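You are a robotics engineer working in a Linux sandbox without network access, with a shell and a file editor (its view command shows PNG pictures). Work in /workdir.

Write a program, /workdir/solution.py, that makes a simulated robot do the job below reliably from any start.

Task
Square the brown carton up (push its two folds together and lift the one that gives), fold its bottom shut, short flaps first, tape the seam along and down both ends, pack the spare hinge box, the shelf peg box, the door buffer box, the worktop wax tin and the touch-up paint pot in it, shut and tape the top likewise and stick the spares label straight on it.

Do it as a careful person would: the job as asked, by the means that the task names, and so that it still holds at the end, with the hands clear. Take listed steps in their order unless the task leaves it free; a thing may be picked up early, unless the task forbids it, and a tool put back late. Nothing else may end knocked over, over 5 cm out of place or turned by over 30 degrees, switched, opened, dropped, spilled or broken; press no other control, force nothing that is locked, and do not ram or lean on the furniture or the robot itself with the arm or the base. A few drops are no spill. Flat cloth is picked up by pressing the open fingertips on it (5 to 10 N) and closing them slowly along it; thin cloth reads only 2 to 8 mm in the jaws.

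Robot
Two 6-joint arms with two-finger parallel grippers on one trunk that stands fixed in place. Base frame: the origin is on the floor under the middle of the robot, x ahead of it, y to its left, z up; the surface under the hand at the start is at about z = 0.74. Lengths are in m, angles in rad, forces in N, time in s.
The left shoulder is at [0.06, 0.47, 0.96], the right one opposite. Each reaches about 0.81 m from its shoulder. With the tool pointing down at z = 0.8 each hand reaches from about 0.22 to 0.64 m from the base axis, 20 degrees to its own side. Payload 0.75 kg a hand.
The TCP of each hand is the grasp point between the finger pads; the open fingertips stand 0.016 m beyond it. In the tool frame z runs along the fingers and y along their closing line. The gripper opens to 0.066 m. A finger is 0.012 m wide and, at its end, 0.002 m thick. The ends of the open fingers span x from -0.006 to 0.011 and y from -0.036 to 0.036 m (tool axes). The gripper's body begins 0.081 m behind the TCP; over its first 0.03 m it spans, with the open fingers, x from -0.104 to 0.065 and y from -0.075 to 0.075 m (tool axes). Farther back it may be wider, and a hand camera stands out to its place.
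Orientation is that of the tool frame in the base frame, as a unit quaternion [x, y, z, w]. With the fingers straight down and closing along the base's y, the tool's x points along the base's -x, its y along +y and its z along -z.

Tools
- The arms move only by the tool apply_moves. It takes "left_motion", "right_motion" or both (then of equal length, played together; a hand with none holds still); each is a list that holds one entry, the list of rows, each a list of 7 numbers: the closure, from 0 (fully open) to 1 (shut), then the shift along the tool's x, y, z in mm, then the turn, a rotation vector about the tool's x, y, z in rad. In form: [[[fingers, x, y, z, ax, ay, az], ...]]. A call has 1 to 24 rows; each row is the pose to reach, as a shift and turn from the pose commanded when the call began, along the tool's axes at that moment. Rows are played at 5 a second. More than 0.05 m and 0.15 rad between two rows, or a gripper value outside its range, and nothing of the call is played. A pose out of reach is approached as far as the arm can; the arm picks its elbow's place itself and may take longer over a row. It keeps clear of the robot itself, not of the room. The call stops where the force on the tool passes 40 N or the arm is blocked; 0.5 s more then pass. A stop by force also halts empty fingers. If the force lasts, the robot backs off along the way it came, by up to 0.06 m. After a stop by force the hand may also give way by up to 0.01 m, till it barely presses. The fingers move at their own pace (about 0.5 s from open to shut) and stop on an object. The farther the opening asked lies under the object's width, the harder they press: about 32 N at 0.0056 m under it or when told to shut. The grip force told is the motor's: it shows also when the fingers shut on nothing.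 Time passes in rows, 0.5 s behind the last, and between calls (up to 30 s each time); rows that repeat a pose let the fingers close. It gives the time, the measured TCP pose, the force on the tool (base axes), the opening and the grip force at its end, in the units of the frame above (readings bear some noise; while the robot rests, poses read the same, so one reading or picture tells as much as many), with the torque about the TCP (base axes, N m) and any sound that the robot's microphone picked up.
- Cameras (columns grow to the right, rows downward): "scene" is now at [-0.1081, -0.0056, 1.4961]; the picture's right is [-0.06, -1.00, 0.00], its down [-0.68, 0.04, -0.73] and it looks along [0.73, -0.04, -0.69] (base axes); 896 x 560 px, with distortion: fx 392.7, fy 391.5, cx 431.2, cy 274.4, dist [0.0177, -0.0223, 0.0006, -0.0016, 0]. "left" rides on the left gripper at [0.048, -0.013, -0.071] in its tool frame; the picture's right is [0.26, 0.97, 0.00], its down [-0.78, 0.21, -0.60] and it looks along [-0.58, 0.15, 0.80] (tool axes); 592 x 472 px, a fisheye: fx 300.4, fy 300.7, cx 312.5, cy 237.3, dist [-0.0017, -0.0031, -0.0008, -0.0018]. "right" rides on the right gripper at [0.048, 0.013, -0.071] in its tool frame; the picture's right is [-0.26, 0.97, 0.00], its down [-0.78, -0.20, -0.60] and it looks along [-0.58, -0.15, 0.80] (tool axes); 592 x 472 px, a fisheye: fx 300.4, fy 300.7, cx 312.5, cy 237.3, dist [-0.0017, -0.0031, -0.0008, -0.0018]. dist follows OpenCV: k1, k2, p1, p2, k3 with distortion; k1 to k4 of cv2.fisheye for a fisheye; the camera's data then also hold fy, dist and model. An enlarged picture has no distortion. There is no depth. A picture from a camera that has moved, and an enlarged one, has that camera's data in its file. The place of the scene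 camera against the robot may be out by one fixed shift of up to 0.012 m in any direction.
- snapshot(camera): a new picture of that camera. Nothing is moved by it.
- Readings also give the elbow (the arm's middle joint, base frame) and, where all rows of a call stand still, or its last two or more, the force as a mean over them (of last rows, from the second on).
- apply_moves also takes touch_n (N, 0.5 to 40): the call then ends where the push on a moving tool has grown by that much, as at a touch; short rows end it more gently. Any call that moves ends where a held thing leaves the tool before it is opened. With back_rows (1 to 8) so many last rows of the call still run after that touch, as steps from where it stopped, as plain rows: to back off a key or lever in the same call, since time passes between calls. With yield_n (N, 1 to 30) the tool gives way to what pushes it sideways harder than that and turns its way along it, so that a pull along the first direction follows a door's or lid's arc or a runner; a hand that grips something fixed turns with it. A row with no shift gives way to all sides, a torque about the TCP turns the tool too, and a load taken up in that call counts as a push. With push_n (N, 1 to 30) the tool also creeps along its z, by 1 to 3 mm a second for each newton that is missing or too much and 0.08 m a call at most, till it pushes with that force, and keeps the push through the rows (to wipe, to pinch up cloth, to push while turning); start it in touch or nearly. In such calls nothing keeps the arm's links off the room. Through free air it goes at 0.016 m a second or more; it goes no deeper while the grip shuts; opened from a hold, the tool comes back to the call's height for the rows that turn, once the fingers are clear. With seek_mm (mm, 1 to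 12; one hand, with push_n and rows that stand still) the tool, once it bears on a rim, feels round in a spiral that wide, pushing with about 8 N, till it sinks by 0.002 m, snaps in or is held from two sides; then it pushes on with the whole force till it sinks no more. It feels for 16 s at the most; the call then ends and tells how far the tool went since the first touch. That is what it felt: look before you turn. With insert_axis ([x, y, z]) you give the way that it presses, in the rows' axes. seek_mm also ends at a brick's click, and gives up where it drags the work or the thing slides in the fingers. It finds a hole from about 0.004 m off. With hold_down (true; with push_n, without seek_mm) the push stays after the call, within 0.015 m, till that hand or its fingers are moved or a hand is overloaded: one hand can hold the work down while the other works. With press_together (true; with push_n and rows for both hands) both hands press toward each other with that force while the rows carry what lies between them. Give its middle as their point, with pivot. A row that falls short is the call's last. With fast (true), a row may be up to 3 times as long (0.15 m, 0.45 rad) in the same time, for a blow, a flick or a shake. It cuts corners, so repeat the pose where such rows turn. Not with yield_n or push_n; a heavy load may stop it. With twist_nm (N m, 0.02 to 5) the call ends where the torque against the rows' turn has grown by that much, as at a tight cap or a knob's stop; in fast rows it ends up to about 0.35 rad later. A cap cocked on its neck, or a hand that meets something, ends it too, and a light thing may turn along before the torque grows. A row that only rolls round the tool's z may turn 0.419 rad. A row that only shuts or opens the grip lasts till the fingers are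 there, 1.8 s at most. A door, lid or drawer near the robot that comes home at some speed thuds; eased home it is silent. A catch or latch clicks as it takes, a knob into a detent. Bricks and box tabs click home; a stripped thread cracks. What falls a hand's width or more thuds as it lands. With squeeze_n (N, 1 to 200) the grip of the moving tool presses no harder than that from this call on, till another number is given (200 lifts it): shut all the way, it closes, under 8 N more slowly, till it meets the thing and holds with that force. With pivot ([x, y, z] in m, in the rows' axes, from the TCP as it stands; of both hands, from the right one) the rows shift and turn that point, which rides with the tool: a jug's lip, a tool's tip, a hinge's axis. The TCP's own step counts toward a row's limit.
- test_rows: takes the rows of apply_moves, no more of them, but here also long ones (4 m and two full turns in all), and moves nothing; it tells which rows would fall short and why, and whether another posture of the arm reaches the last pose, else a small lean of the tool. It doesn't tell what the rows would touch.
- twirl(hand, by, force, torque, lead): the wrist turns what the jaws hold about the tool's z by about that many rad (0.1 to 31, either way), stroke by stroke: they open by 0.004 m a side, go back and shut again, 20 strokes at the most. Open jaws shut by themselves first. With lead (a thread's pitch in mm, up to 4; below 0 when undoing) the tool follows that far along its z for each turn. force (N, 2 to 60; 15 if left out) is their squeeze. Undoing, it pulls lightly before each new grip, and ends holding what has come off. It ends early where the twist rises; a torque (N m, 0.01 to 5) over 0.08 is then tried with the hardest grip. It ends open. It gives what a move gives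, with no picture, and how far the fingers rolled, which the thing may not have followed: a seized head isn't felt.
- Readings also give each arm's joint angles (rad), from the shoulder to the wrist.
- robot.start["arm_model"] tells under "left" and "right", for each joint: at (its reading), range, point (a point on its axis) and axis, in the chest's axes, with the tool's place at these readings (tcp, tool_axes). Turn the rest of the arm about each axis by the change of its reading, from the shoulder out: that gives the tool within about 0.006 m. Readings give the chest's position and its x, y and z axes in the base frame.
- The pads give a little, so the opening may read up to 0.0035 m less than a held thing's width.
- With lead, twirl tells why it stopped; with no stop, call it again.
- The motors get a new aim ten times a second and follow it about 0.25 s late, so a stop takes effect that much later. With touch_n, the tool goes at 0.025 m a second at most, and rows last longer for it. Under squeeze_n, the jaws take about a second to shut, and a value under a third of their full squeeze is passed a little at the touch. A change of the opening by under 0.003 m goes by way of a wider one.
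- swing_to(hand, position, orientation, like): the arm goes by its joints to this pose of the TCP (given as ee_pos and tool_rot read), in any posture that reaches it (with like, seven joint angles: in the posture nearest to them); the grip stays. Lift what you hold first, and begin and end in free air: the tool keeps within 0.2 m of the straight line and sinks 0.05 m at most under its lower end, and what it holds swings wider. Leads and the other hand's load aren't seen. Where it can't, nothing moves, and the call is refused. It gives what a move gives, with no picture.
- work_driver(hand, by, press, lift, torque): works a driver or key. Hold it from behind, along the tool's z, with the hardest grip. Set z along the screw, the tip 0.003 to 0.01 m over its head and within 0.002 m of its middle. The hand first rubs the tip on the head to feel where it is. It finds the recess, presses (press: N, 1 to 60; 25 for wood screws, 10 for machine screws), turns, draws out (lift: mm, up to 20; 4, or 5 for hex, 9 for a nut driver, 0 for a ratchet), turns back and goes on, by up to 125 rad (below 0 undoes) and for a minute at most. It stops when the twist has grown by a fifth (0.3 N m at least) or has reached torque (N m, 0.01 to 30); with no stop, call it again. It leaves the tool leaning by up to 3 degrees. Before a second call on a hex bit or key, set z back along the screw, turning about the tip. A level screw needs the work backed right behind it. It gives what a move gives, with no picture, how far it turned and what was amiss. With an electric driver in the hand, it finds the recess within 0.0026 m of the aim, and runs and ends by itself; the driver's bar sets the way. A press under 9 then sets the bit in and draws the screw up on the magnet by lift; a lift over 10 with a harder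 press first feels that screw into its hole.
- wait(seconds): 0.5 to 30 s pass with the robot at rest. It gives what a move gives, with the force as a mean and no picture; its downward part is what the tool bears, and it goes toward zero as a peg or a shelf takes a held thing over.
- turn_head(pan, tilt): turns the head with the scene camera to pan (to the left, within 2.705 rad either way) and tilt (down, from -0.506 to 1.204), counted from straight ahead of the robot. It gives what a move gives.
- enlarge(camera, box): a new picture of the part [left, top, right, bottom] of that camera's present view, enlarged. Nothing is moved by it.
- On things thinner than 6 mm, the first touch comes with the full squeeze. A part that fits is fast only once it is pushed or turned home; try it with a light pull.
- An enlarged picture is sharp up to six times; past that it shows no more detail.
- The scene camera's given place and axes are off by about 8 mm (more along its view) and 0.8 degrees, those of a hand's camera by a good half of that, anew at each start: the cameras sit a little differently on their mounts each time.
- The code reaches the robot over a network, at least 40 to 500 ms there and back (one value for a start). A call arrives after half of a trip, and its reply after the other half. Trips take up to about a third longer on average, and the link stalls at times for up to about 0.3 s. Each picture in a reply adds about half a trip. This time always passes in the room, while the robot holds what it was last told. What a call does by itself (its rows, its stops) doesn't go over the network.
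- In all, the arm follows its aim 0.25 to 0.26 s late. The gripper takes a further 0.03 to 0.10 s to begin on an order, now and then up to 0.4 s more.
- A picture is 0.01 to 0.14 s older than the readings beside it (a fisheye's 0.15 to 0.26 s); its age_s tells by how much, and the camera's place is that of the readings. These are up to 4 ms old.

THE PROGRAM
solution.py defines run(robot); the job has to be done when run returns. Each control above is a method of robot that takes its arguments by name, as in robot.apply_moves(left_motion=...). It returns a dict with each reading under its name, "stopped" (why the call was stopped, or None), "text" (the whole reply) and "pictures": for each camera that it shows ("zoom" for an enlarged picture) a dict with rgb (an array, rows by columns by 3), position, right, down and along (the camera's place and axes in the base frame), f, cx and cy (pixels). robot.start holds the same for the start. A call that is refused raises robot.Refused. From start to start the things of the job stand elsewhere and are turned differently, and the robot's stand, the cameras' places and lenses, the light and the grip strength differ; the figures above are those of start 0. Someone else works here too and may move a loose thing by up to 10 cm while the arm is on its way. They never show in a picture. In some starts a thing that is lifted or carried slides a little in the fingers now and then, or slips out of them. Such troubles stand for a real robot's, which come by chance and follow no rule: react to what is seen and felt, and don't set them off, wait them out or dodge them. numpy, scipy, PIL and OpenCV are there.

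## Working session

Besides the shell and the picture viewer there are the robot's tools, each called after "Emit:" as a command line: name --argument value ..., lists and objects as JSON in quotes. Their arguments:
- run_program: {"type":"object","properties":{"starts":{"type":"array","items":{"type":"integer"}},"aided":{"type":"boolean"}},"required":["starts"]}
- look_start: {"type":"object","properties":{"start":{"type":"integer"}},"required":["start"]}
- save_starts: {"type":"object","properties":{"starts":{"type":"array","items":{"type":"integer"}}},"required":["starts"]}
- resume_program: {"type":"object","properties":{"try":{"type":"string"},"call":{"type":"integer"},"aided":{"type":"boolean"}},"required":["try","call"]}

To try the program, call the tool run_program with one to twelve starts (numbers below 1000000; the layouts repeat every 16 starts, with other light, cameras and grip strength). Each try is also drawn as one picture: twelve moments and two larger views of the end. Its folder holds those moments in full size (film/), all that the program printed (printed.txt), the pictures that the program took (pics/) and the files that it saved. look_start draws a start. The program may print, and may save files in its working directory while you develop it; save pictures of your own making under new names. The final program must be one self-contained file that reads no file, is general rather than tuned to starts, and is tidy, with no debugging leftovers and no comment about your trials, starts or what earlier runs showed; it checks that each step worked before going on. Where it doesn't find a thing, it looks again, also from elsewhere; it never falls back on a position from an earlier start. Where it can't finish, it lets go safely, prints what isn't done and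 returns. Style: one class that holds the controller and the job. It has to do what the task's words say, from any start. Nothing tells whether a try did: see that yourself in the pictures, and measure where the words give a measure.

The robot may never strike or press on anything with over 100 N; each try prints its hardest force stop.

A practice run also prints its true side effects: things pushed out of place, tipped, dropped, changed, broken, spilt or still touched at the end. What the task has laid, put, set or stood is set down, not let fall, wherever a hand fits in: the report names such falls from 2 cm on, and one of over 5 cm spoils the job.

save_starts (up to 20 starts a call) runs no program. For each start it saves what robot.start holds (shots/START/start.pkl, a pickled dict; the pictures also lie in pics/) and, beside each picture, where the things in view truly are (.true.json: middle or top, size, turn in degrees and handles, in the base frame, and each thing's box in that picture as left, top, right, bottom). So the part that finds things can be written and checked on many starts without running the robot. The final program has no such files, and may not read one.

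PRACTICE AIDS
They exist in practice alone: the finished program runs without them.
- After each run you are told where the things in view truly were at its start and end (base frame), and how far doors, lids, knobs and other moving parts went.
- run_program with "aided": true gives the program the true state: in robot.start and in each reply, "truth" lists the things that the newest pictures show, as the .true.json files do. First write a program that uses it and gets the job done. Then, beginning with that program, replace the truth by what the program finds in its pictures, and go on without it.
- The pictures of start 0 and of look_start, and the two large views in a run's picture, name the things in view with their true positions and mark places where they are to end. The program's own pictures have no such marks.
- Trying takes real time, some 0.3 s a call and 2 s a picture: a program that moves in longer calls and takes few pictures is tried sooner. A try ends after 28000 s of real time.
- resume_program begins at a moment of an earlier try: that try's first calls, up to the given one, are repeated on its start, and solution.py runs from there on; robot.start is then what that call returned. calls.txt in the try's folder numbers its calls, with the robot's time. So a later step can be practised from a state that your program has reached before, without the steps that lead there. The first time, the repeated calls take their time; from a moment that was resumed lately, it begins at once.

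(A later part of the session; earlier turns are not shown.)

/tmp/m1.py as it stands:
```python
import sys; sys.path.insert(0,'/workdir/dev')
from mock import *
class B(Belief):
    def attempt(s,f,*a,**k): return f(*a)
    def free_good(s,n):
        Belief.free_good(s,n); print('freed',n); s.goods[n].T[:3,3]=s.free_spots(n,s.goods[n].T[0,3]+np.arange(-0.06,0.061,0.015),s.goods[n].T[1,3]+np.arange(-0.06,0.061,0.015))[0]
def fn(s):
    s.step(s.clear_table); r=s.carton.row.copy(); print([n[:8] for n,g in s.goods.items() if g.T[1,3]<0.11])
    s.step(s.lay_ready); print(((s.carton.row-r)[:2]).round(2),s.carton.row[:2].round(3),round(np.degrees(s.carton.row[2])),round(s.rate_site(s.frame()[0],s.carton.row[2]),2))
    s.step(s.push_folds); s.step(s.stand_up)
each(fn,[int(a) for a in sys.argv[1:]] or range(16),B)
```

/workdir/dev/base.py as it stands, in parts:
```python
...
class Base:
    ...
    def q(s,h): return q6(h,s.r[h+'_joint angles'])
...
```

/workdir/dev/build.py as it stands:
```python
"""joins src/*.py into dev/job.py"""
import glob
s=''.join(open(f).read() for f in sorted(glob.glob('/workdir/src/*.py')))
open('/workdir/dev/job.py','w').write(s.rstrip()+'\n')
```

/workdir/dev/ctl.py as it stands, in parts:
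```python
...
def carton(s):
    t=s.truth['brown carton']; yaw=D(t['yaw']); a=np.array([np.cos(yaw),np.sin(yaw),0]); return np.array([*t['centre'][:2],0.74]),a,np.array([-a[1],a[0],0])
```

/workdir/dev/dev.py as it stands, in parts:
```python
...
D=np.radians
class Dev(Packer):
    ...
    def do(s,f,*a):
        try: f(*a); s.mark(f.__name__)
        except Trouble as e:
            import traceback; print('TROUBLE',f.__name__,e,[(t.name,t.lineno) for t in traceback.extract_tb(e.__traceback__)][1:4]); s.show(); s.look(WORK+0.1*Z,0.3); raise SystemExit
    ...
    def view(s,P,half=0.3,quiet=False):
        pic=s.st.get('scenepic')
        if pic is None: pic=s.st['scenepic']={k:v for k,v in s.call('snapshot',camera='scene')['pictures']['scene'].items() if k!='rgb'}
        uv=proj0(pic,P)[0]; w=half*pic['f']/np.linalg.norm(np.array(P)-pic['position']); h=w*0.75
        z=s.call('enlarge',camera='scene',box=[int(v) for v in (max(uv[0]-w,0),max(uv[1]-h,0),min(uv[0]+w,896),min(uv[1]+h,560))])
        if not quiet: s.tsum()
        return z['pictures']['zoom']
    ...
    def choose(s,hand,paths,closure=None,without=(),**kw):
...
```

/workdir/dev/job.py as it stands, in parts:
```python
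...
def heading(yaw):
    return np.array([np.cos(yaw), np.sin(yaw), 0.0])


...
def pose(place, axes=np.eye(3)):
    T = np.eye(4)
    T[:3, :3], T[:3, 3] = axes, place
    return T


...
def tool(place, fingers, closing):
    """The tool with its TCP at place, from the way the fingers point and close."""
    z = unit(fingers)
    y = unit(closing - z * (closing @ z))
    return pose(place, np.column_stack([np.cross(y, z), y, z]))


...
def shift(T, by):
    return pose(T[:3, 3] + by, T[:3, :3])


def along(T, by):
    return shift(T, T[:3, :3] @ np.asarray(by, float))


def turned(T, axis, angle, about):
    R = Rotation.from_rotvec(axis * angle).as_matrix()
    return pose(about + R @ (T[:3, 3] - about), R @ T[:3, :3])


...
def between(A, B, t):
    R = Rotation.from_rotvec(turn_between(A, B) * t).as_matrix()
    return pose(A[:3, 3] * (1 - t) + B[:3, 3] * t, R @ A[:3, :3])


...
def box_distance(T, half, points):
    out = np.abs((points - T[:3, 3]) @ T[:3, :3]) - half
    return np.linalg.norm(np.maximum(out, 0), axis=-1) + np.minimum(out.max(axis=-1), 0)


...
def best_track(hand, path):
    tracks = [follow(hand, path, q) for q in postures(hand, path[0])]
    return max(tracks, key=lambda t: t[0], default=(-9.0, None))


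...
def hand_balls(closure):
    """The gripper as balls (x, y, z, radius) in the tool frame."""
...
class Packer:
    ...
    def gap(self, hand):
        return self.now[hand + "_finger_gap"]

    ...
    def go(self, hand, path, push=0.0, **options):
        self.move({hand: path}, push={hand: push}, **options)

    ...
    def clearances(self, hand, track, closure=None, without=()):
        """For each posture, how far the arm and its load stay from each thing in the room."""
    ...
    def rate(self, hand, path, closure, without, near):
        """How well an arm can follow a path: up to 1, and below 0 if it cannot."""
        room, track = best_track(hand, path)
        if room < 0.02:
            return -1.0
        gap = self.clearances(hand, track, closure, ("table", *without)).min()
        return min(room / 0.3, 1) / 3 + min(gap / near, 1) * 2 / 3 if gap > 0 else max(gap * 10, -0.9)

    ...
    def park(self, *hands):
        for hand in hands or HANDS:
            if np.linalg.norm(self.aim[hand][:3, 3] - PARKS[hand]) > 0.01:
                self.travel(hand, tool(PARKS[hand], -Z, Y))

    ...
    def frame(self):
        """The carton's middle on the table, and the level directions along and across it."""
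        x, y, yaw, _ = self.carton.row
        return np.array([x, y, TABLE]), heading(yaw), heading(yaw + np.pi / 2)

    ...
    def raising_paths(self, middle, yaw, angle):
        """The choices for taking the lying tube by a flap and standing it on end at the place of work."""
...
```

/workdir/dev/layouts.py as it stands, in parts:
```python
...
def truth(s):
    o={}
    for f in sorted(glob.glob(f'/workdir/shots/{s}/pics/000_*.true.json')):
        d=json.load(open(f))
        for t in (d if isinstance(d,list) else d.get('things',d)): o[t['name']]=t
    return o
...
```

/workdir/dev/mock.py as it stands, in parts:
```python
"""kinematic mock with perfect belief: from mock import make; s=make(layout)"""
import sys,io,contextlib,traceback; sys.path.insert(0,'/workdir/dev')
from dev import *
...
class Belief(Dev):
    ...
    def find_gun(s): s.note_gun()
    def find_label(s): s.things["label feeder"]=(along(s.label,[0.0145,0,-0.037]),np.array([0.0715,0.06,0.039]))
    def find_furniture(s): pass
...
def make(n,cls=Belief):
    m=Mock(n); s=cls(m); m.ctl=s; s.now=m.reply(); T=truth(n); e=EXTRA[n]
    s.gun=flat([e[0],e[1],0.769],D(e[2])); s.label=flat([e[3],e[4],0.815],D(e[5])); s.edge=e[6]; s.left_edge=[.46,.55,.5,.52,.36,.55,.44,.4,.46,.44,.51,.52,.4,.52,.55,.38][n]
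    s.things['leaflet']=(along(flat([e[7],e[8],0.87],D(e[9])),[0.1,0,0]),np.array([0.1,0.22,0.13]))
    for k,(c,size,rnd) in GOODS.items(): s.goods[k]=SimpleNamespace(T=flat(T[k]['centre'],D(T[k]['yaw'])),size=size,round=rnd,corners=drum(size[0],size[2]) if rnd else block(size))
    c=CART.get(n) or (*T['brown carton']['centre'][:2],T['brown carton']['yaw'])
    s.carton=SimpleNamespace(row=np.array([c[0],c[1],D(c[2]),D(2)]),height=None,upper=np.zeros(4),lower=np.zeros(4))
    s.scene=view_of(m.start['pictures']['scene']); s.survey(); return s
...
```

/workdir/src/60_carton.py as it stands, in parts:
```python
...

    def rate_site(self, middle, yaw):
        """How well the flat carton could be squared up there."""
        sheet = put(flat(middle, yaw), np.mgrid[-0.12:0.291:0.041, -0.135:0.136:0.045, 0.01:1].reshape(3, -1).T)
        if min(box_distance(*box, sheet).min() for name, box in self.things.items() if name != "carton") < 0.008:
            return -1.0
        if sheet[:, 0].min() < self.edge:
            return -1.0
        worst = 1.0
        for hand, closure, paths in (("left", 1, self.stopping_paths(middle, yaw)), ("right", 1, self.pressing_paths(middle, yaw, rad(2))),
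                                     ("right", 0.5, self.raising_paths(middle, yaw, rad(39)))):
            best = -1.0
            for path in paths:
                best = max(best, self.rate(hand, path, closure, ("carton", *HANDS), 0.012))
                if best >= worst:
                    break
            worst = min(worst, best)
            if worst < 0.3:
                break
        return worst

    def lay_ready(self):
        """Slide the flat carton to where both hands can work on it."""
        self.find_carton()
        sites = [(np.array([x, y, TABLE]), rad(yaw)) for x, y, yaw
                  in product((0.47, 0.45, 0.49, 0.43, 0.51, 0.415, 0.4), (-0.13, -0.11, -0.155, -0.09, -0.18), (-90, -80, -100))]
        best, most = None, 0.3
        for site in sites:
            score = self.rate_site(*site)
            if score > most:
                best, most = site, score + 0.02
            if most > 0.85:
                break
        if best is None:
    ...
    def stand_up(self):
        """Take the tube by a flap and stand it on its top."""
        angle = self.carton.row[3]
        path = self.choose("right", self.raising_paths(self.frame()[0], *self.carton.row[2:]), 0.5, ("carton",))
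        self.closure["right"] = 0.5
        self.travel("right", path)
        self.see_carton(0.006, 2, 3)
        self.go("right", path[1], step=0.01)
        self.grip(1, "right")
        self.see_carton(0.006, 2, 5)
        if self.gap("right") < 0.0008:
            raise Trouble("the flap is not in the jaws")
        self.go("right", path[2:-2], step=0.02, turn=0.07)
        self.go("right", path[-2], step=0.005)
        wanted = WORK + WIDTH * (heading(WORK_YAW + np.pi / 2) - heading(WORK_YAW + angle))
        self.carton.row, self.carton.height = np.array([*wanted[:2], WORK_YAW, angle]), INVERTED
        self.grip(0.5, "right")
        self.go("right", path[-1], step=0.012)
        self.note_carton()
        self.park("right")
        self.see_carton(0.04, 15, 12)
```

```bash
cd /workdir; export OMP_NUM_THREADS=1; cat > /tmp/m4.py <<'E'
import sys; sys.path.insert(0,'/workdir/dev')
from mock import *
s=make(13,Belief); s.park()
for n in GOODS: s.things.pop(n)
s.things.pop('label feeder')
def paths(middle,yaw,angle,cl=0.55):
    a, b = heading(yaw), heading(yaw + np.pi / 2)
    wall = np.array([np.cos(angle), 0, np.sin(angle)])
    lying = pose(middle + BOARD * Z, np.column_stack([a, b, Z]))
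    f, n = heading(WORK_YAW), heading(WORK_YAW + np.pi / 2)
    standing = pose(WORK + WIDTH * n + (INVERTED - TABLE) * Z, np.column_stack([-f, -Z, -n]))
    lying, standing = along(lying, WIDTH * wall), along(standing, WIDTH * wall)
    roof, balls = (pose(WIDTH * wall), np.array([LENGTH, INVERTED - TABLE, BOARD/2])), hand_balls(cl)
    out={}
    for side,swing, up, slant, roll in product((1,-1),(0, -0.4, 0.4), (0.05,0.035, 0.02, 0.005,-0.01,-0.025), (20,28,35,42, 50, 58), (-1, 1)):
        sl=D(slant); grip = tool([side*(LENGTH + BOARD / 2), -0.112, 0] + up * wall, np.cos(sl) * Y - np.sin(sl) * wall, roll * np.cross(Y, wall))
        if (box_distance(*roof, put(grip, balls[:, :3])) > balls[:, 3]).all():
            way = [lying, shift(lying, 0.03 * Z)]
            for t, z in zip(np.linspace(0, 1, 7)[1:], (0.9, 0.92, 0.925, 0.925, 0.92, 0.895)):
                T = between(lying, standing, t); way.append(shift(turned(T, Z, swing * np.sin(np.pi * t), T[:3, 3]), (z - T[2, 3]) * Z))
            clear = shift(along(grip, [0, 0, -0.01]), -0.04 * Y)
            out[side,swing,up,slant,roll]=[lying @ clear] + [T @ grip for T in way + [standing]] + [standing @ clear]
    return out
for site in ((0.47,-0.13,-90),(0.43,-0.11,-90),(0.45,-0.11,-90),(0.45,-0.155,-100),(0.5,-0.13,-80),(0.44,-0.13,-80)):
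  for ang in (40,):
    P=paths(np.array([*site[:2],TABLE]),D(site[2]),D(ang)); r={k:s.rate('right',p,0.55,('carton',*HANDS),0.012) for k,p in P.items()}
    for side in (1,-1):
      for k in sorted([k for k in r if k[0]==side],key=lambda k:-r[k])[:2]:
        room,tr=best_track('right',P[k]); c=s.clearances('right',tr,0.55,('table','carton',*HANDS)); print(site,k,round(r[k],2),round(room,2),c.min(axis=0).round(3)[:2],c[:,1].argmin(),len(c))
E
python3 /tmp/m4.py
```

```text
(0.47, -0.13, -90) (1, 0.4, -0.01, 42, -1) -0.07 0.02 [ 0.031 -0.007] 0 23
(0.47, -0.13, -90) (1, 0, 0.005, 20, 1) -0.38 0.27 [ 0.005 -0.038] 0 20
(0.47, -0.13, -90) (-1, 0.4, 0.05, 42, -1) 1.0 0.47 [0.07  0.013] 0 23
(0.47, -0.13, -90) (-1, 0.4, 0.035, 42, -1) 0.99 0.29 [0.06  0.012] 0 23
(0.43, -0.11, -90) (1, 0.4, 0.005, 20, -1) -0.51 0.16 [ 0.018 -0.051] 0 23
(0.43, -0.11, -90) (1, 0, 0.005, 28, 1) -0.75 0.21 [ 0.017 -0.075] 0 20
(0.43, -0.11, -90) (-1, 0.4, 0.02, 50, -1) -0.17 0.36 [ 0.057 -0.017] 0 23
(0.43, -0.11, -90) (-1, 0.4, 0.005, 50, -1) -0.22 0.54 [ 0.048 -0.022] 0 23
(0.45, -0.11, -90) (1, 0, -0.01, 42, -1) -0.13 0.21 [ 0.031 -0.013] 0 20
(0.45, -0.11, -90) (1, 0.4, 0.005, 20, -1) -0.38 0.14 [ 0.018 -0.038] 0 23
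(0.45, -0.11, -90) (-1, 0.4, 0.005, 50, -1) -0.02 0.08 [ 0.048 -0.002] 0 23
(0.45, -0.11, -90) (-1, -0.4, 0.02, 58, 1) -0.2 0.03 [ 0.063 -0.02 ] 1 22
(0.45, -0.155, -100) (1, 0.4, -0.025, 28, -1) -0.62 0.12 [ 0.008 -0.062] 0 22
(0.45, -0.155, -100) (1, 0.4, -0.01, 28, -1) -0.64 0.17 [ 0.017 -0.064] 0 22
(0.45, -0.155, -100) (-1, -0.4, 0.02, 58, 1) -0.19 0.33 [ 0.063 -0.019] 1 21
(0.45, -0.155, -100) (-1, 0, 0.035, 50, 1) -0.23 0.33 [ 0.067 -0.023] 1 20
(0.5, -0.13, -80) (1, 0.4, -0.01, 42, -1) 1.0 0.45 [0.031 0.034] 0 23
(0.5, -0.13, -80) (1, 0.4, -0.01, 35, -1) 0.97 0.41 [0.025 0.012] 0 23
(0.5, -0.13, -80) (-1, 0, 0.02, 58, -1) 0.98 0.28 [0.063 0.057] 0 20
(0.5, -0.13, -80) (-1, 0.4, 0.02, 58, -1) 0.98 0.28 [0.063 0.057] 0 23
(0.44, -0.13, -80) (1, 0.4, -0.01, 42, -1) 0.5 0.26 [0.031 0.004] 0 23
(0.44, -0.13, -80) (1, 0, -0.01, 42, -1) 0.36 0.14 [0.031 0.004] 0 20
(0.44, -0.13, -80) (-1, 0, 0.02, 58, -1) -0.01 0.02 [ 0.063 -0.001] 0 20
(0.44, -0.13, -80) (-1, 0.4, 0.02, 58, -1) -0.01 0.02 [ 0.063 -0.001] 0 23
```

```bash
cd /workdir; python3 - <<'E'
p='src/60_carton.py'; s=open(p).read()
a=s.index('        roof, balls = (pose(WIDTH'); b=s.index('    def rate_site(self')
s=s[:a]+'''        roof, balls = (pose(WIDTH * wall), np.array([LENGTH, INVERTED - TABLE, BOARD / 2])), hand_balls(0.55)
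        grips = [(-1, up, slant) for slant, up in product((42, 50, 58), (0.05, 0.035, 0.02))]
        grips += [(1, up, slant) for slant, up in product((42, 50), (0, -0.012, -0.025))]
        paths = []
        for (side, up, slant), roll, swing in product(grips, (-1, 1), (0.4, 0, -0.4)):
            fingers = np.cos(rad(slant)) * Y - np.sin(rad(slant)) * wall
            grip = tool([side * (LENGTH + BOARD / 2), -0.115, 0] + up * wall, fingers, roll * np.cross(Y, wall))
            clear = shift(grip, 0.03 * wall - 0.04 * Y)
            if all((box_distance(*roof, put(between(grip, clear, t), balls[:, :3])) > balls[:, 3]).all() for t in (0, 0.3, 0.6)):
                way = [lying, shift(lying, 0.03 * Z)]
                for t, z in zip(np.linspace(0, 1, 7)[1:], (0.9, 0.92, 0.925, 0.925, 0.92, 0.895)):
                    T = between(lying, standing, t)
                    way.append(shift(turned(T, Z, swing * np.sin(np.pi * t), T[:3, 3]), (z - T[2, 3]) * Z))
                paths.append([lying @ clear] + [T @ grip for T in way + [standing]] + [standing @ clear])
        return paths

'''+s[b:]
s=s.replace('("right", 0.5, self.raising_paths','("right", 0.55, self.raising_paths').replace('[2:]), 0.5, ("carton",))','[2:]), 0.55, ("carton",), near=0.012)').replace('self.closure["right"] = 0.5\n','self.closure["right"] = 0.55\n').replace('self.grip(0.5, "right")','self.grip(0.55, "right")')
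s=s.replace("(-90, -80, -100))]","(-90, -80, -72, -100))]")
open(p,'w').write(s)
E
export OMP_NUM_THREADS=1; time python3 /tmp/m1.py 2>&1 | cut -c1-220
```

```text
 0 31s [] | [0.03 0.1 ] [ 0.45 -0.11] -72 0.62 | ok 86 676
 1 3s [] | [ 0.09 -0.03] [ 0.47 -0.13] -90 0.98 | ok 50 442
 2 5s [] | [0.01 0.01] [ 0.47 -0.13] -90 1.0 | ok 77 636
 3 5s [] | [0.02 0.  ] [ 0.47 -0.13] -90 1.0 | ok 75 627
 4 8s [] | [0.09 0.17] [ 0.47 -0.13] -72 1.0 | ok 114 912
 5 5s [] | [0.1 0. ] [ 0.47 -0.13] -90 1.0 | ok 74 604
 6 7s [] | [0.09 0.1 ] [ 0.47 -0.13] -90 1.0 | ok 105 902
 7 20s [] | [0.08 0.08] [ 0.43 -0.18] -80 0.79 | ok 100 783
 8 5s [] | [0.02 0.06] [ 0.47 -0.13] -90 1.0 | ok 102 804
 9 4s [] | [0.11 0.05] [ 0.47 -0.13] -90 1.0 | ok 74 615
10 7s [] | [0.05 0.02] [ 0.47 -0.09] -100 1.0 | stand_up {'trunk': -0.001} | ok 75 623
11 3s [] | lay_ready {'room': 0.053} | [-0.05  0.02] [ 0.47 -0.13] -90 1.0 | ok 77 648
12 8s freed spare hinge box | [] | [0.1  0.08] [ 0.45 -0.13] -80 0.91 | ok 115 1032
13 3s [] | [-0.02  0.01] [ 0.47 -0.13] -90 1.0 | ok 76 630
14 4s [] | [ 0.04 -0.03] [ 0.47 -0.13] -90 1.0 | ok 65 579
15 6s clear_table {'room': 0.04} | [] | [0.14 0.12] [ 0.47 -0.11] -90 0.84 | ok 100 812
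real	1m4.839s
user	2m1.625s
sys	0m0.552s
```

```bash
cd /workdir; cat > solution.py <<'E'
import sys; sys.path.insert(0,'/workdir/dev')
from dev import *
def run(robot):
    s=Dev(robot,('085_start13',245))
    s.do(s.stand_up); s.do(s.square); s.do(s.shut_short_flaps)
E
```

```text
(no output)
```

Emit:
resume_program --try "085_start13" --call 245 --aided true

```text
start 13: the program ran to its end; ended at 556 s after 15 calls; force stops 0; side effects: none; picture: runs/086_start13/film.png
truly, at the start (base frame, m): brown carton middle [0.487, -0.142, 0.742], turned -112.0 degrees; spare hinge box middle [0.392, 0.192, 0.757], turned 100.0 degrees; brown carton inside top [0.445, -0.126, 0.828], turned -112.0 degrees; shelf peg box middle [0.338, 0.027, 0.753], turned -52.0 degrees; door buffer box middle [0.494, 0.179, 0.755], turned -62.0 degrees; worktop wax tin middle [0.37, 0.286, 0.753], turned -118.0 degrees; touch-up paint pot middle [0.48, 0.069, 0.765], turned -167.0 degrees; spares label middle [0.609, 0.121, 0.815], turned -94.0 degrees; brown carton left bottom flap middle [0.416, -0.076, 0.749], turned to 0.0 degrees (shut 90.0, open 0.0); brown carton front bottom flap middle [0.399, -0.107, 0.742], turned to 0.0 degrees (shut 90.0, open 0.0); brown carton back bottom flap middle [0.337, -0.265, 0.752], turned to 0.0 degrees (shut 90.0, open 0.0); brown carton left wall middle [0.499, -0.109, 0.749], turned to 2.0 degrees (shut 90.0, open 0.0); label feeder middle [0.635, 0.119, 0.777], turned -94.0 degrees; brown carton back wall middle [0.424, -0.3, 0.752], turned to 178.0 degrees (shut 90.0, open 0.0); brown carton left top flap middle [0.583, -0.143, 0.749], turned to 0.0 degrees (shut 90.0, open 0.0); brown carton front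 top flap middle [0.574, -0.177, 0.742], turned to 0.0 degrees (shut 90.0, open 0.0)
truly, at the end (base frame, m): brown carton middle [0.469, -0.052, 0.742], turned -108.0 degrees; spare hinge box middle [0.392, 0.192, 0.757], turned 100.0 degrees; brown carton inside top [0.427, -0.039, 0.828], turned -108.0 degrees; shelf peg box middle [0.46, 0.38, 0.753], turned -134.0 degrees; door buffer box middle [0.494, 0.179, 0.755], turned -62.0 degrees; worktop wax tin middle [0.37, 0.286, 0.753], turned -118.0 degrees; touch-up paint pot middle [0.561, 0.278, 0.765], turned -169.0 degrees; spares label middle [0.609, 0.121, 0.815], turned -94.0 degrees; brown carton back bottom flap middle [0.338, -0.155, 0.846], turned to -1.1 degrees (shut 90.0, open 0.0); brown carton back wall middle [0.427, -0.184, 0.845], turned to 144.3 degrees (shut 90.0, open 0.0); brown carton right bottom flap middle [0.326, -0.206, 0.792], turned to 1.1 degrees (shut 90.0, open 0.0); brown carton right wall middle [0.411, -0.234, 0.792], turned to 35.7 degrees (shut 90.0, open 0.0); brown carton back top flap middle [0.517, -0.212, 0.845], turned to 0.0 degrees (shut 90.0, open 0.0)
truly, parts that move: brown carton left bottom flap turns from 90 (shut) to 0 (open) degrees: 0 at the start, -1.9 to 2.1 on the way, -1.9 at the end; brown carton front bottom flap turns from 90 (shut) to 0 (open) degrees: 0 at the start, -0.2 to 0.1 on the way, -0.2 at the end; brown carton back bottom flap turns from 90 (shut) to 0 (open) degrees: 0 at the start, -5.4 to 0 on the way, -1.1 at the end; brown carton left wall turns from 90 (shut) to 0 (open) degrees: 2 at the start, 2 to 98 on the way, 53.9 at the end; brown carton back wall turns from 90 (shut) to 0 (open) degrees: 178 at the start, 82 to 178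 on the way, 144.3 at the end; brown carton left top flap turns from 90 (shut) to 0 (open) degrees: 0 at the start, 0 to 0 on the way, 0 at the end; brown carton front top flap turns from 90 (shut) to 0 (open) degrees: 0 at the start, 0 to 1 on the way, 1 at the end; brown carton right wall turns from 90 (shut) to 0 (open) degrees: 2 at the start, 2 to 98 on the way, 35.7 at the end
[248] C 0.474 -0.126 -89 41 f0.35 e-2,-0,-0 w41.0 t0
[251] C 0.477 -0.127 -89 41 f0.36 e1,-1,-0 w40.7 t0
TROUBLE stand_up a move fell short: out of reach [('stand_up', 1368), ('park', 826), ('travel', 769)]
[259]  | l [0.297 0.5   1.08 ] e[-3.  -0.5 -0.1] 0.4d F[ 0.  0. -1.] g0.0 | r [ 0.223 -0.323  1.17 ] e[0. 0. 0.] 0.0d F[-1. -1. -1.] g29.7 // right hand out of reach, approached as far as the arm can: row 5 (row 5: joint 6 at its end (1 is at the shoulder); short by 0.023 m and 0.122 rad)
```

```bash
cd /workdir; tail -16 runs/086_start13/calls.txt | cut -c1-150; cat dev/mont.py; cat dev/ov.py
```

```text
245 522.5 s enlarge
246 529.1 s apply_moves
247 531.4 s apply_moves
248 531.5 s enlarge
249 533.9 s apply_moves
250 535.5 s apply_moves
251 535.6 s enlarge
252 539.5 s apply_moves
253 540.5 s apply_moves
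254 541.9 s apply_moves
255 543.4 s apply_moves
256 545.9 s apply_moves
257 551.7 s apply_moves
258 553.4 s apply_moves
259 555.4 s apply_moves
260 555.5 s enlarge
import sys,glob,re
from PIL import Image, ImageDraw
# mont.py run pattern(s) [cols] [width]
run=sorted(glob.glob(f'/workdir/runs/{sys.argv[1]}*'))[-1] if sys.argv[1]!='last' else sorted(glob.glob('/workdir/runs/*'),key=lambda d:int(d.split('/')[-1].split('_')[0]))[-1]
sel=sys.argv[2]; cols=int(sys.argv[3]) if len(sys.argv)>3 else 3; w=int(sys.argv[4]) if len(sys.argv)>4 else 560
fs=sorted(glob.glob(run+'/pics/*.png'),key=lambda f:int(f.split('/')[-1].split('_')[0]))
if sel=='film': fs=sorted(glob.glob(run+'/film/*.png'))
elif sel=='all': fs=[f for f in fs if not f.split('/')[-1].startswith('000')]
elif sel in('zoom','scene','left','right'): fs=[f for f in fs if sel in f.split('/')[-1] and not f.split('/')[-1].startswith('000')]
elif sel.startswith('-'): fs=fs[int(sel):]
else:
    want=set()
    for a in sel.split(','):
        if '-' in a: x,y=a.split('-'); want|=set(range(int(x),int(y)+1))
        else: want.add(int(a))
    fs=[f for f in fs if int(f.split('/')[-1].split('_')[0]) in want]
ims=[Image.open(f).convert('RGB') for f in fs]; ims=[i.resize((w,int(i.height*w/i.width)),Image.LANCZOS) for i in ims]
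h=max(i.height for i in ims); W=Image.new('RGB',(w*min(cols,len(ims)),h*((len(ims)+cols-1)//cols)))
for k,(i,f) in enumerate(zip(ims,fs)):
    ImageDraw.Draw(i).text((3,3),f.split('/')[-1][:-4],fill=(255,255,0),stroke_width=1,stroke_fill=(0,0,0)); W.paste(i,((k%cols)*w,(k//cols)*h))
W.save('/workdir/tmp/m.png'); print(run,len(ims),W.size)
import sys,glob,cv2,numpy as np
# ov.py run(or last) sel cols width : overlays o*.jpg ; sel = -N | a-b | a,b
runs=sorted(glob.glob('/workdir/runs/*'),key=lambda d:int(d.split('/')[-1].split('_')[0]))
run=runs[-1] if sys.argv[1]=='last' else [r for r in runs if r.split('/')[-1].startswith(sys.argv[1])][-1]
fs=sorted(glob.glob(run+'/o*.jpg')); sel=sys.argv[2]; num=lambda f:int(f[-8:-4])
if sel.startswith('-'): fs=fs[int(sel):]
elif sel!='all': fs=[f for f in fs if any(int(p.split('-')[0])<=num(f)<=int(p.split('-')[-1]) for p in sel.split(','))]
cols=int(sys.argv[3]); w=int(sys.argv[4]); h=int(w*0.8); W=np.zeros((h*((len(fs)+cols-1)//cols),w*cols,3),np.uint8)
for k,f in enumerate(fs):
    i=cv2.imread(f); s=min(w/i.shape[1],h/i.shape[0]); i=cv2.resize(i,None,fx=s,fy=s,interpolation=cv2.INTER_AREA)[:h,:w]; cv2.putText(i,str(num(f)),(4,16),0,0.55,(0,255,255),2)
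    W[k//cols*h:k//cols*h+i.shape[0],k%cols*w:k%cols*w+i.shape[1]]=i
cv2.imwrite('/workdir/tmp/m.png',W); print(run,len(fs))
```

View /workdir/runs/086_start13/o0251.jpg

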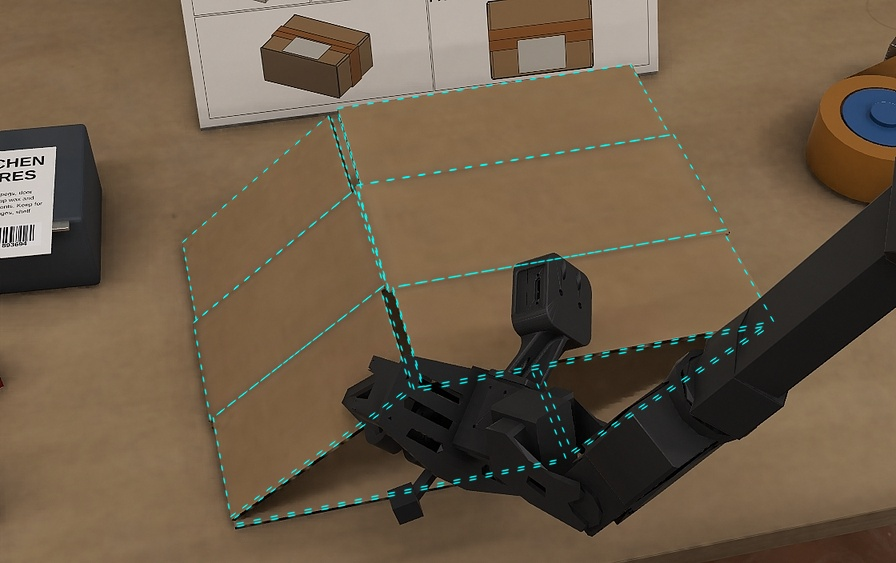

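```bash
cd /workdir; cat > solution.py <<'E'
import sys; sys.path.insert(0,'/workdir/dev')
from dev import *
def run(robot):
    s=Dev(robot,('086_start13',248)); V=[0.42,-0.15,0.88]
    path=s.choose("right", s.raising_paths(s.frame()[0], *s.carton.row[2:]), 0.55, ("carton",), near=0.012)
    s.go("right", path[1], step=0.01); s.grip(1,'right')
    for T in path[2:-1]:
        s.go('right',T,step=0.02,turn=0.07); s.view(V,0.3,True); c=s.truth['brown carton']; print(s.n,c['centre'],c['yaw'],c['tilt'],s.wall(),round(s.gap('right')*1000,1),np.round(s.now['right_ft_force']),s.q['right'].round(2))
E
```

```text
(no output)
```

Emit:
resume_program --try "086_start13" --call 248 --aided true

```text
start 13: the program crashed; ended at 545 s after 16 calls; force stops 0; side effects: spares carton left bottom is still touched; spares carton back bottom is still touched; picture: runs/087_start13/film.png
truly, at the start (base frame, m): brown carton middle [0.487, -0.142, 0.742], turned -112.0 degrees; spare hinge box middle [0.392, 0.192, 0.757], turned 100.0 degrees; brown carton inside top [0.445, -0.126, 0.828], turned -112.0 degrees; shelf peg box middle [0.338, 0.027, 0.753], turned -52.0 degrees; door buffer box middle [0.494, 0.179, 0.755], turned -62.0 degrees; worktop wax tin middle [0.37, 0.286, 0.753], turned -118.0 degrees; touch-up paint pot middle [0.48, 0.069, 0.765], turned -167.0 degrees; spares label middle [0.609, 0.121, 0.815], turned -94.0 degrees; brown carton left bottom flap middle [0.416, -0.076, 0.749], turned to 0.0 degrees (shut 90.0, open 0.0); brown carton front bottom flap middle [0.399, -0.107, 0.742], turned to 0.0 degrees (shut 90.0, open 0.0); brown carton back bottom flap middle [0.337, -0.265, 0.752], turned to 0.0 degrees (shut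 90.0, open 0.0); brown carton left wall middle [0.499, -0.109, 0.749], turned to 2.0 degrees (shut 90.0, open 0.0); label feeder middle [0.635, 0.119, 0.777], turned -94.0 degrees; brown carton back wall middle [0.424, -0.3, 0.752], turned to 178.0 degrees (shut 90.0, open 0.0); brown carton left top flap middle [0.583, -0.143, 0.749], turned to 0.0 degrees (shut 90.0, open 0.0); brown carton front top flap middle [0.574, -0.177, 0.742], turned to 0.0 degrees (shut 90.0, open 0.0)
truly, at the end (base frame, m): brown carton middle [0.424, -0.114, 0.829], turned -93.0 degrees; spare hinge box middle [0.392, 0.192, 0.757], turned 100.0 degrees; shelf peg box middle [0.46, 0.38, 0.753], turned -134.0 degrees; door buffer box middle [0.494, 0.179, 0.755], turned -62.0 degrees; worktop wax tin middle [0.37, 0.286, 0.753], turned -118.0 degrees; touch-up paint pot middle [0.561, 0.278, 0.765], turned -169.0 degrees; spares label middle [0.609, 0.121, 0.815], turned -94.0 degrees; brown carton left bottom flap middle [0.369, -0.08, 0.946], turned to 1.9 degrees (shut 90.0, open 0.0); brown carton front bottom flap middle [0.337, -0.121, 0.863], turned to -0.3 degrees (shut 90.0, open 0.0); brown carton left wall middle [0.453, -0.071, 0.915], turned to 53.2 degrees (shut 90.0, open 0.0); brown carton back bottom flap middle [0.384, -0.265, 0.953], turned to -5.1 degrees (shut 90.0, open 0.0); brown carton back wall middle [0.47, -0.256, 0.916], turned to 126.8 degrees (shut 90.0, open 0.0); brown carton left top flap middle [0.537, -0.064, 0.883], turned to 0.0 degrees (shut 90.0, open 0.0); brown carton right bottom flap middle [0.357, -0.306, 0.862], turned to 0.1 degrees (shut 90.0, open 0.0); brown carton front top flap middle [0.511, -0.106, 0.796], turned to 0.9 degrees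 (shut 90.0, open 0.0); brown carton right wall middle [0.441, -0.299, 0.83], turned to 53.2 degrees (shut 90.0, open 0.0)
truly, parts that move: brown carton left bottom flap turns from 90 (shut) to 0 (open) degrees: 0 at the start, 0 to 2.1 on the way, 1.9 at the end; brown carton front bottom flap turns from 90 (shut) to 0 (open) degrees: 0 at the start, -0.3 to 0.1 on the way, -0.3 at the end; brown carton back bottom flap turns from 90 (shut) to 0 (open) degrees: 0 at the start, -5.6 to 0 on the way, -5.1 at the end; brown carton left wall turns from 90 (shut) to 0 (open) degrees: 2 at the start, 2 to 56.3 on the way, 53.2 at the end; brown carton back wall turns from 90 (shut) to 0 (open) degrees: 178 at the start, 123.7 to 178 on the way, 126.8 at the end; brown carton left top flap turns from 90 (shut) to 0 (open) degrees: 0 at the start, 0 to 0 on the way, 0 at the end; brown carton front top flap turns from 90 (shut) to 0 (open) degrees: 0 at the start, 0 to 0.9 on the way, 0.9 at the end; brown carton right bottom flap turns from 90 (shut) to 0 (open) degrees: 0.1 at the start, 0.1 to 0.1 on the way, 0.1 at the end
253 [0.474, -0.131, 0.755] -90.0 5 47.3 2.4 [ 1.  2. -3.] [ 1.04  0.37  2.3   0.62 -0.7   0.69]
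255 [0.423, -0.123, 0.815] -90.0 25 56.3 2.4 [-0.  0. -1.] [ 0.92 -0.04  2.26  1.   -0.08  0.3 ]
257 [0.417, -0.117, 0.821] -90.0 27 56.0 2.4 [-0. -0. -2.] [ 0.8  -0.12  2.08  0.51  0.41  0.89]
259 [0.416, -0.116, 0.822] -90.0 27 55.5 2.4 [-1.  1. -2.] [ 0.73 -0.04  1.85  0.53  0.75  1.07]
261 [0.416, -0.115, 0.822] -90.0 27 55.5 2.4 [-1.  0. -2.] [0.68 0.08 1.64 0.54 0.97 1.35]
263 [0.416, -0.113, 0.824] -91.0 28 55.1 2.4 [-1.  0. -1.] [0.61 0.18 1.53 0.6  1.07 1.62]
Traceback (most recent call last):
  File "solution.py", line 8, in run
    s.go('right',T,step=0.02,turn=0.07); s.view(V,0.3,True); c=s.truth['brown carton']; print(s.n,c['centre'],c['yaw'],c['tilt'],s.wall(),round(s.gap('right')*1000,1),np.round(s.now['right_ft_force']),s.q['right'].round(2))
    ~~~~^^^^^^^^^^^^^^^^^^^^^^^^^^^^^^^
  File "/workdir/dev/job.py", line 682, in go
    self.move({hand: path}, push={hand: push}, **options)
    ~~~~~~~~~^^^^^^^^^^^^^^^^^^^^^^^^^^^^^^^^^^^^^^^^^^^^
  File "/workdir/dev/job.py", line 679, in move
    self.play({h: t[1:] + t[-1:] * rest for h, t in tracks.items()}, **options)
    ~~~~~~~~~^^^^^^^^^^^^^^^^^^^^^^^^^^^^^^^^^^^^^^^^^^^^^^^^^^^^^^^^^^^^^^^^^^
  File "/workdir/dev/job.py", line 658, in play
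    raise (Slip if "left the tool" in why else Trouble)("a move fell short: " + why)
job.Trouble: a move fell short: out of reach
```

```bash
cd /workdir; python3 dev/mont.py last -8 4 420
```

```text
/workdir/runs/087_start13 8 (1680, 526)
```

View /workdir/tmp/m.png

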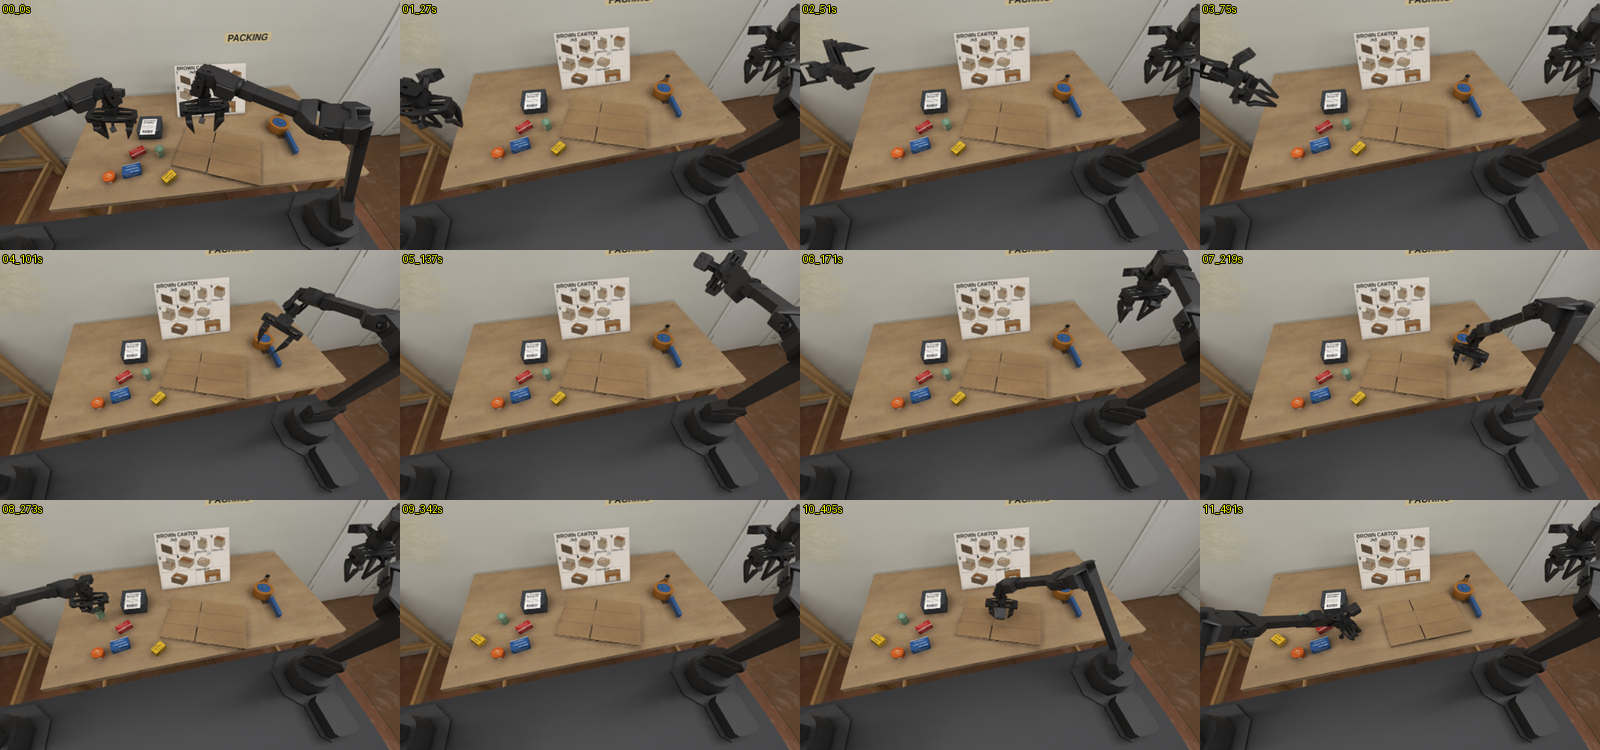

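```bash
cd /workdir; grep -n "swing_to" -B6 -A6 dev/ctl.py | cut -c1-240 | head -40; grep -h "short by" runs/08[5-7]*/printed.txt | head -3; grep -n "nearest_posture" src/*.py | cut -c1-140
```

```text
73-        if margin(q)<0: print('WARN limit',h,q)
74-        return q
75-    def swing(s,h,T,like=None):
76-        sol=[q for q in ik(h,T) if margin(q)>0]
77-        if not sol: raise RuntimeError(f'{h} cannot swing to {T[:3,3]} {ik(h,T)}')
78-        q=min(sol,key=lambda q:np.abs(q-(s.q(h) if like is None else like)).sum()); C=fk(h,q-s.droop(h,q))
79:        s.call('swing_to',hand=h,position=C[:3,3].tolist(),orientation=Rot.from_matrix(C[:3,:3]).as_quat().tolist(),like=[float(v) for v in q7(h,q)])
80-        s.cmd[h]=C; s.aim[h]=T.copy(); s.qa[h]=q; s.lead[h]=np.zeros(6); s.save()
81-    def show(s,tag='',hands=HANDS):
82-        o=f'[{s.n}] {tag}'
83-        for h in hands:
84-            e=s.at(h)[:3,3]-s.aim[h][:3,3]
85-            o+=f' | {h[0]} {s.at(h)[:3,3].round(3)} e{(e*1000).round(1)} {np.degrees(apart(s.at(h),s.aim[h])[1]):.1f}d F{s.force(h).round(0)} g{s.gap(h)*1000:.1f}'
[259]  | l [0.297 0.5   1.08 ] e[-3.  -0.5 -0.1] 0.4d F[ 0.  0. -1.] g0.0 | r [ 0.223 -0.323  1.17 ] e[0. 0. 0.] 0.0d F[-1. -1. -1.] g29.7 // right hand out of reach, approached as far as the arm can: row 5 (row 5: joint 6 at its end (1 is at the shoulder); short by 0.023 m and 0.122 rad)
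src/10_geom.py:138:def nearest_posture(hand, T, q):
src/10_geom.py:153:            q = nearest_posture(hand, between(A, B, i / n) if i < n else B, track[-1])
src/30_motion.py:104:                    q = nearest_posture(hand, between(last[hand], T, t), tracks[hand][-1][0])
```

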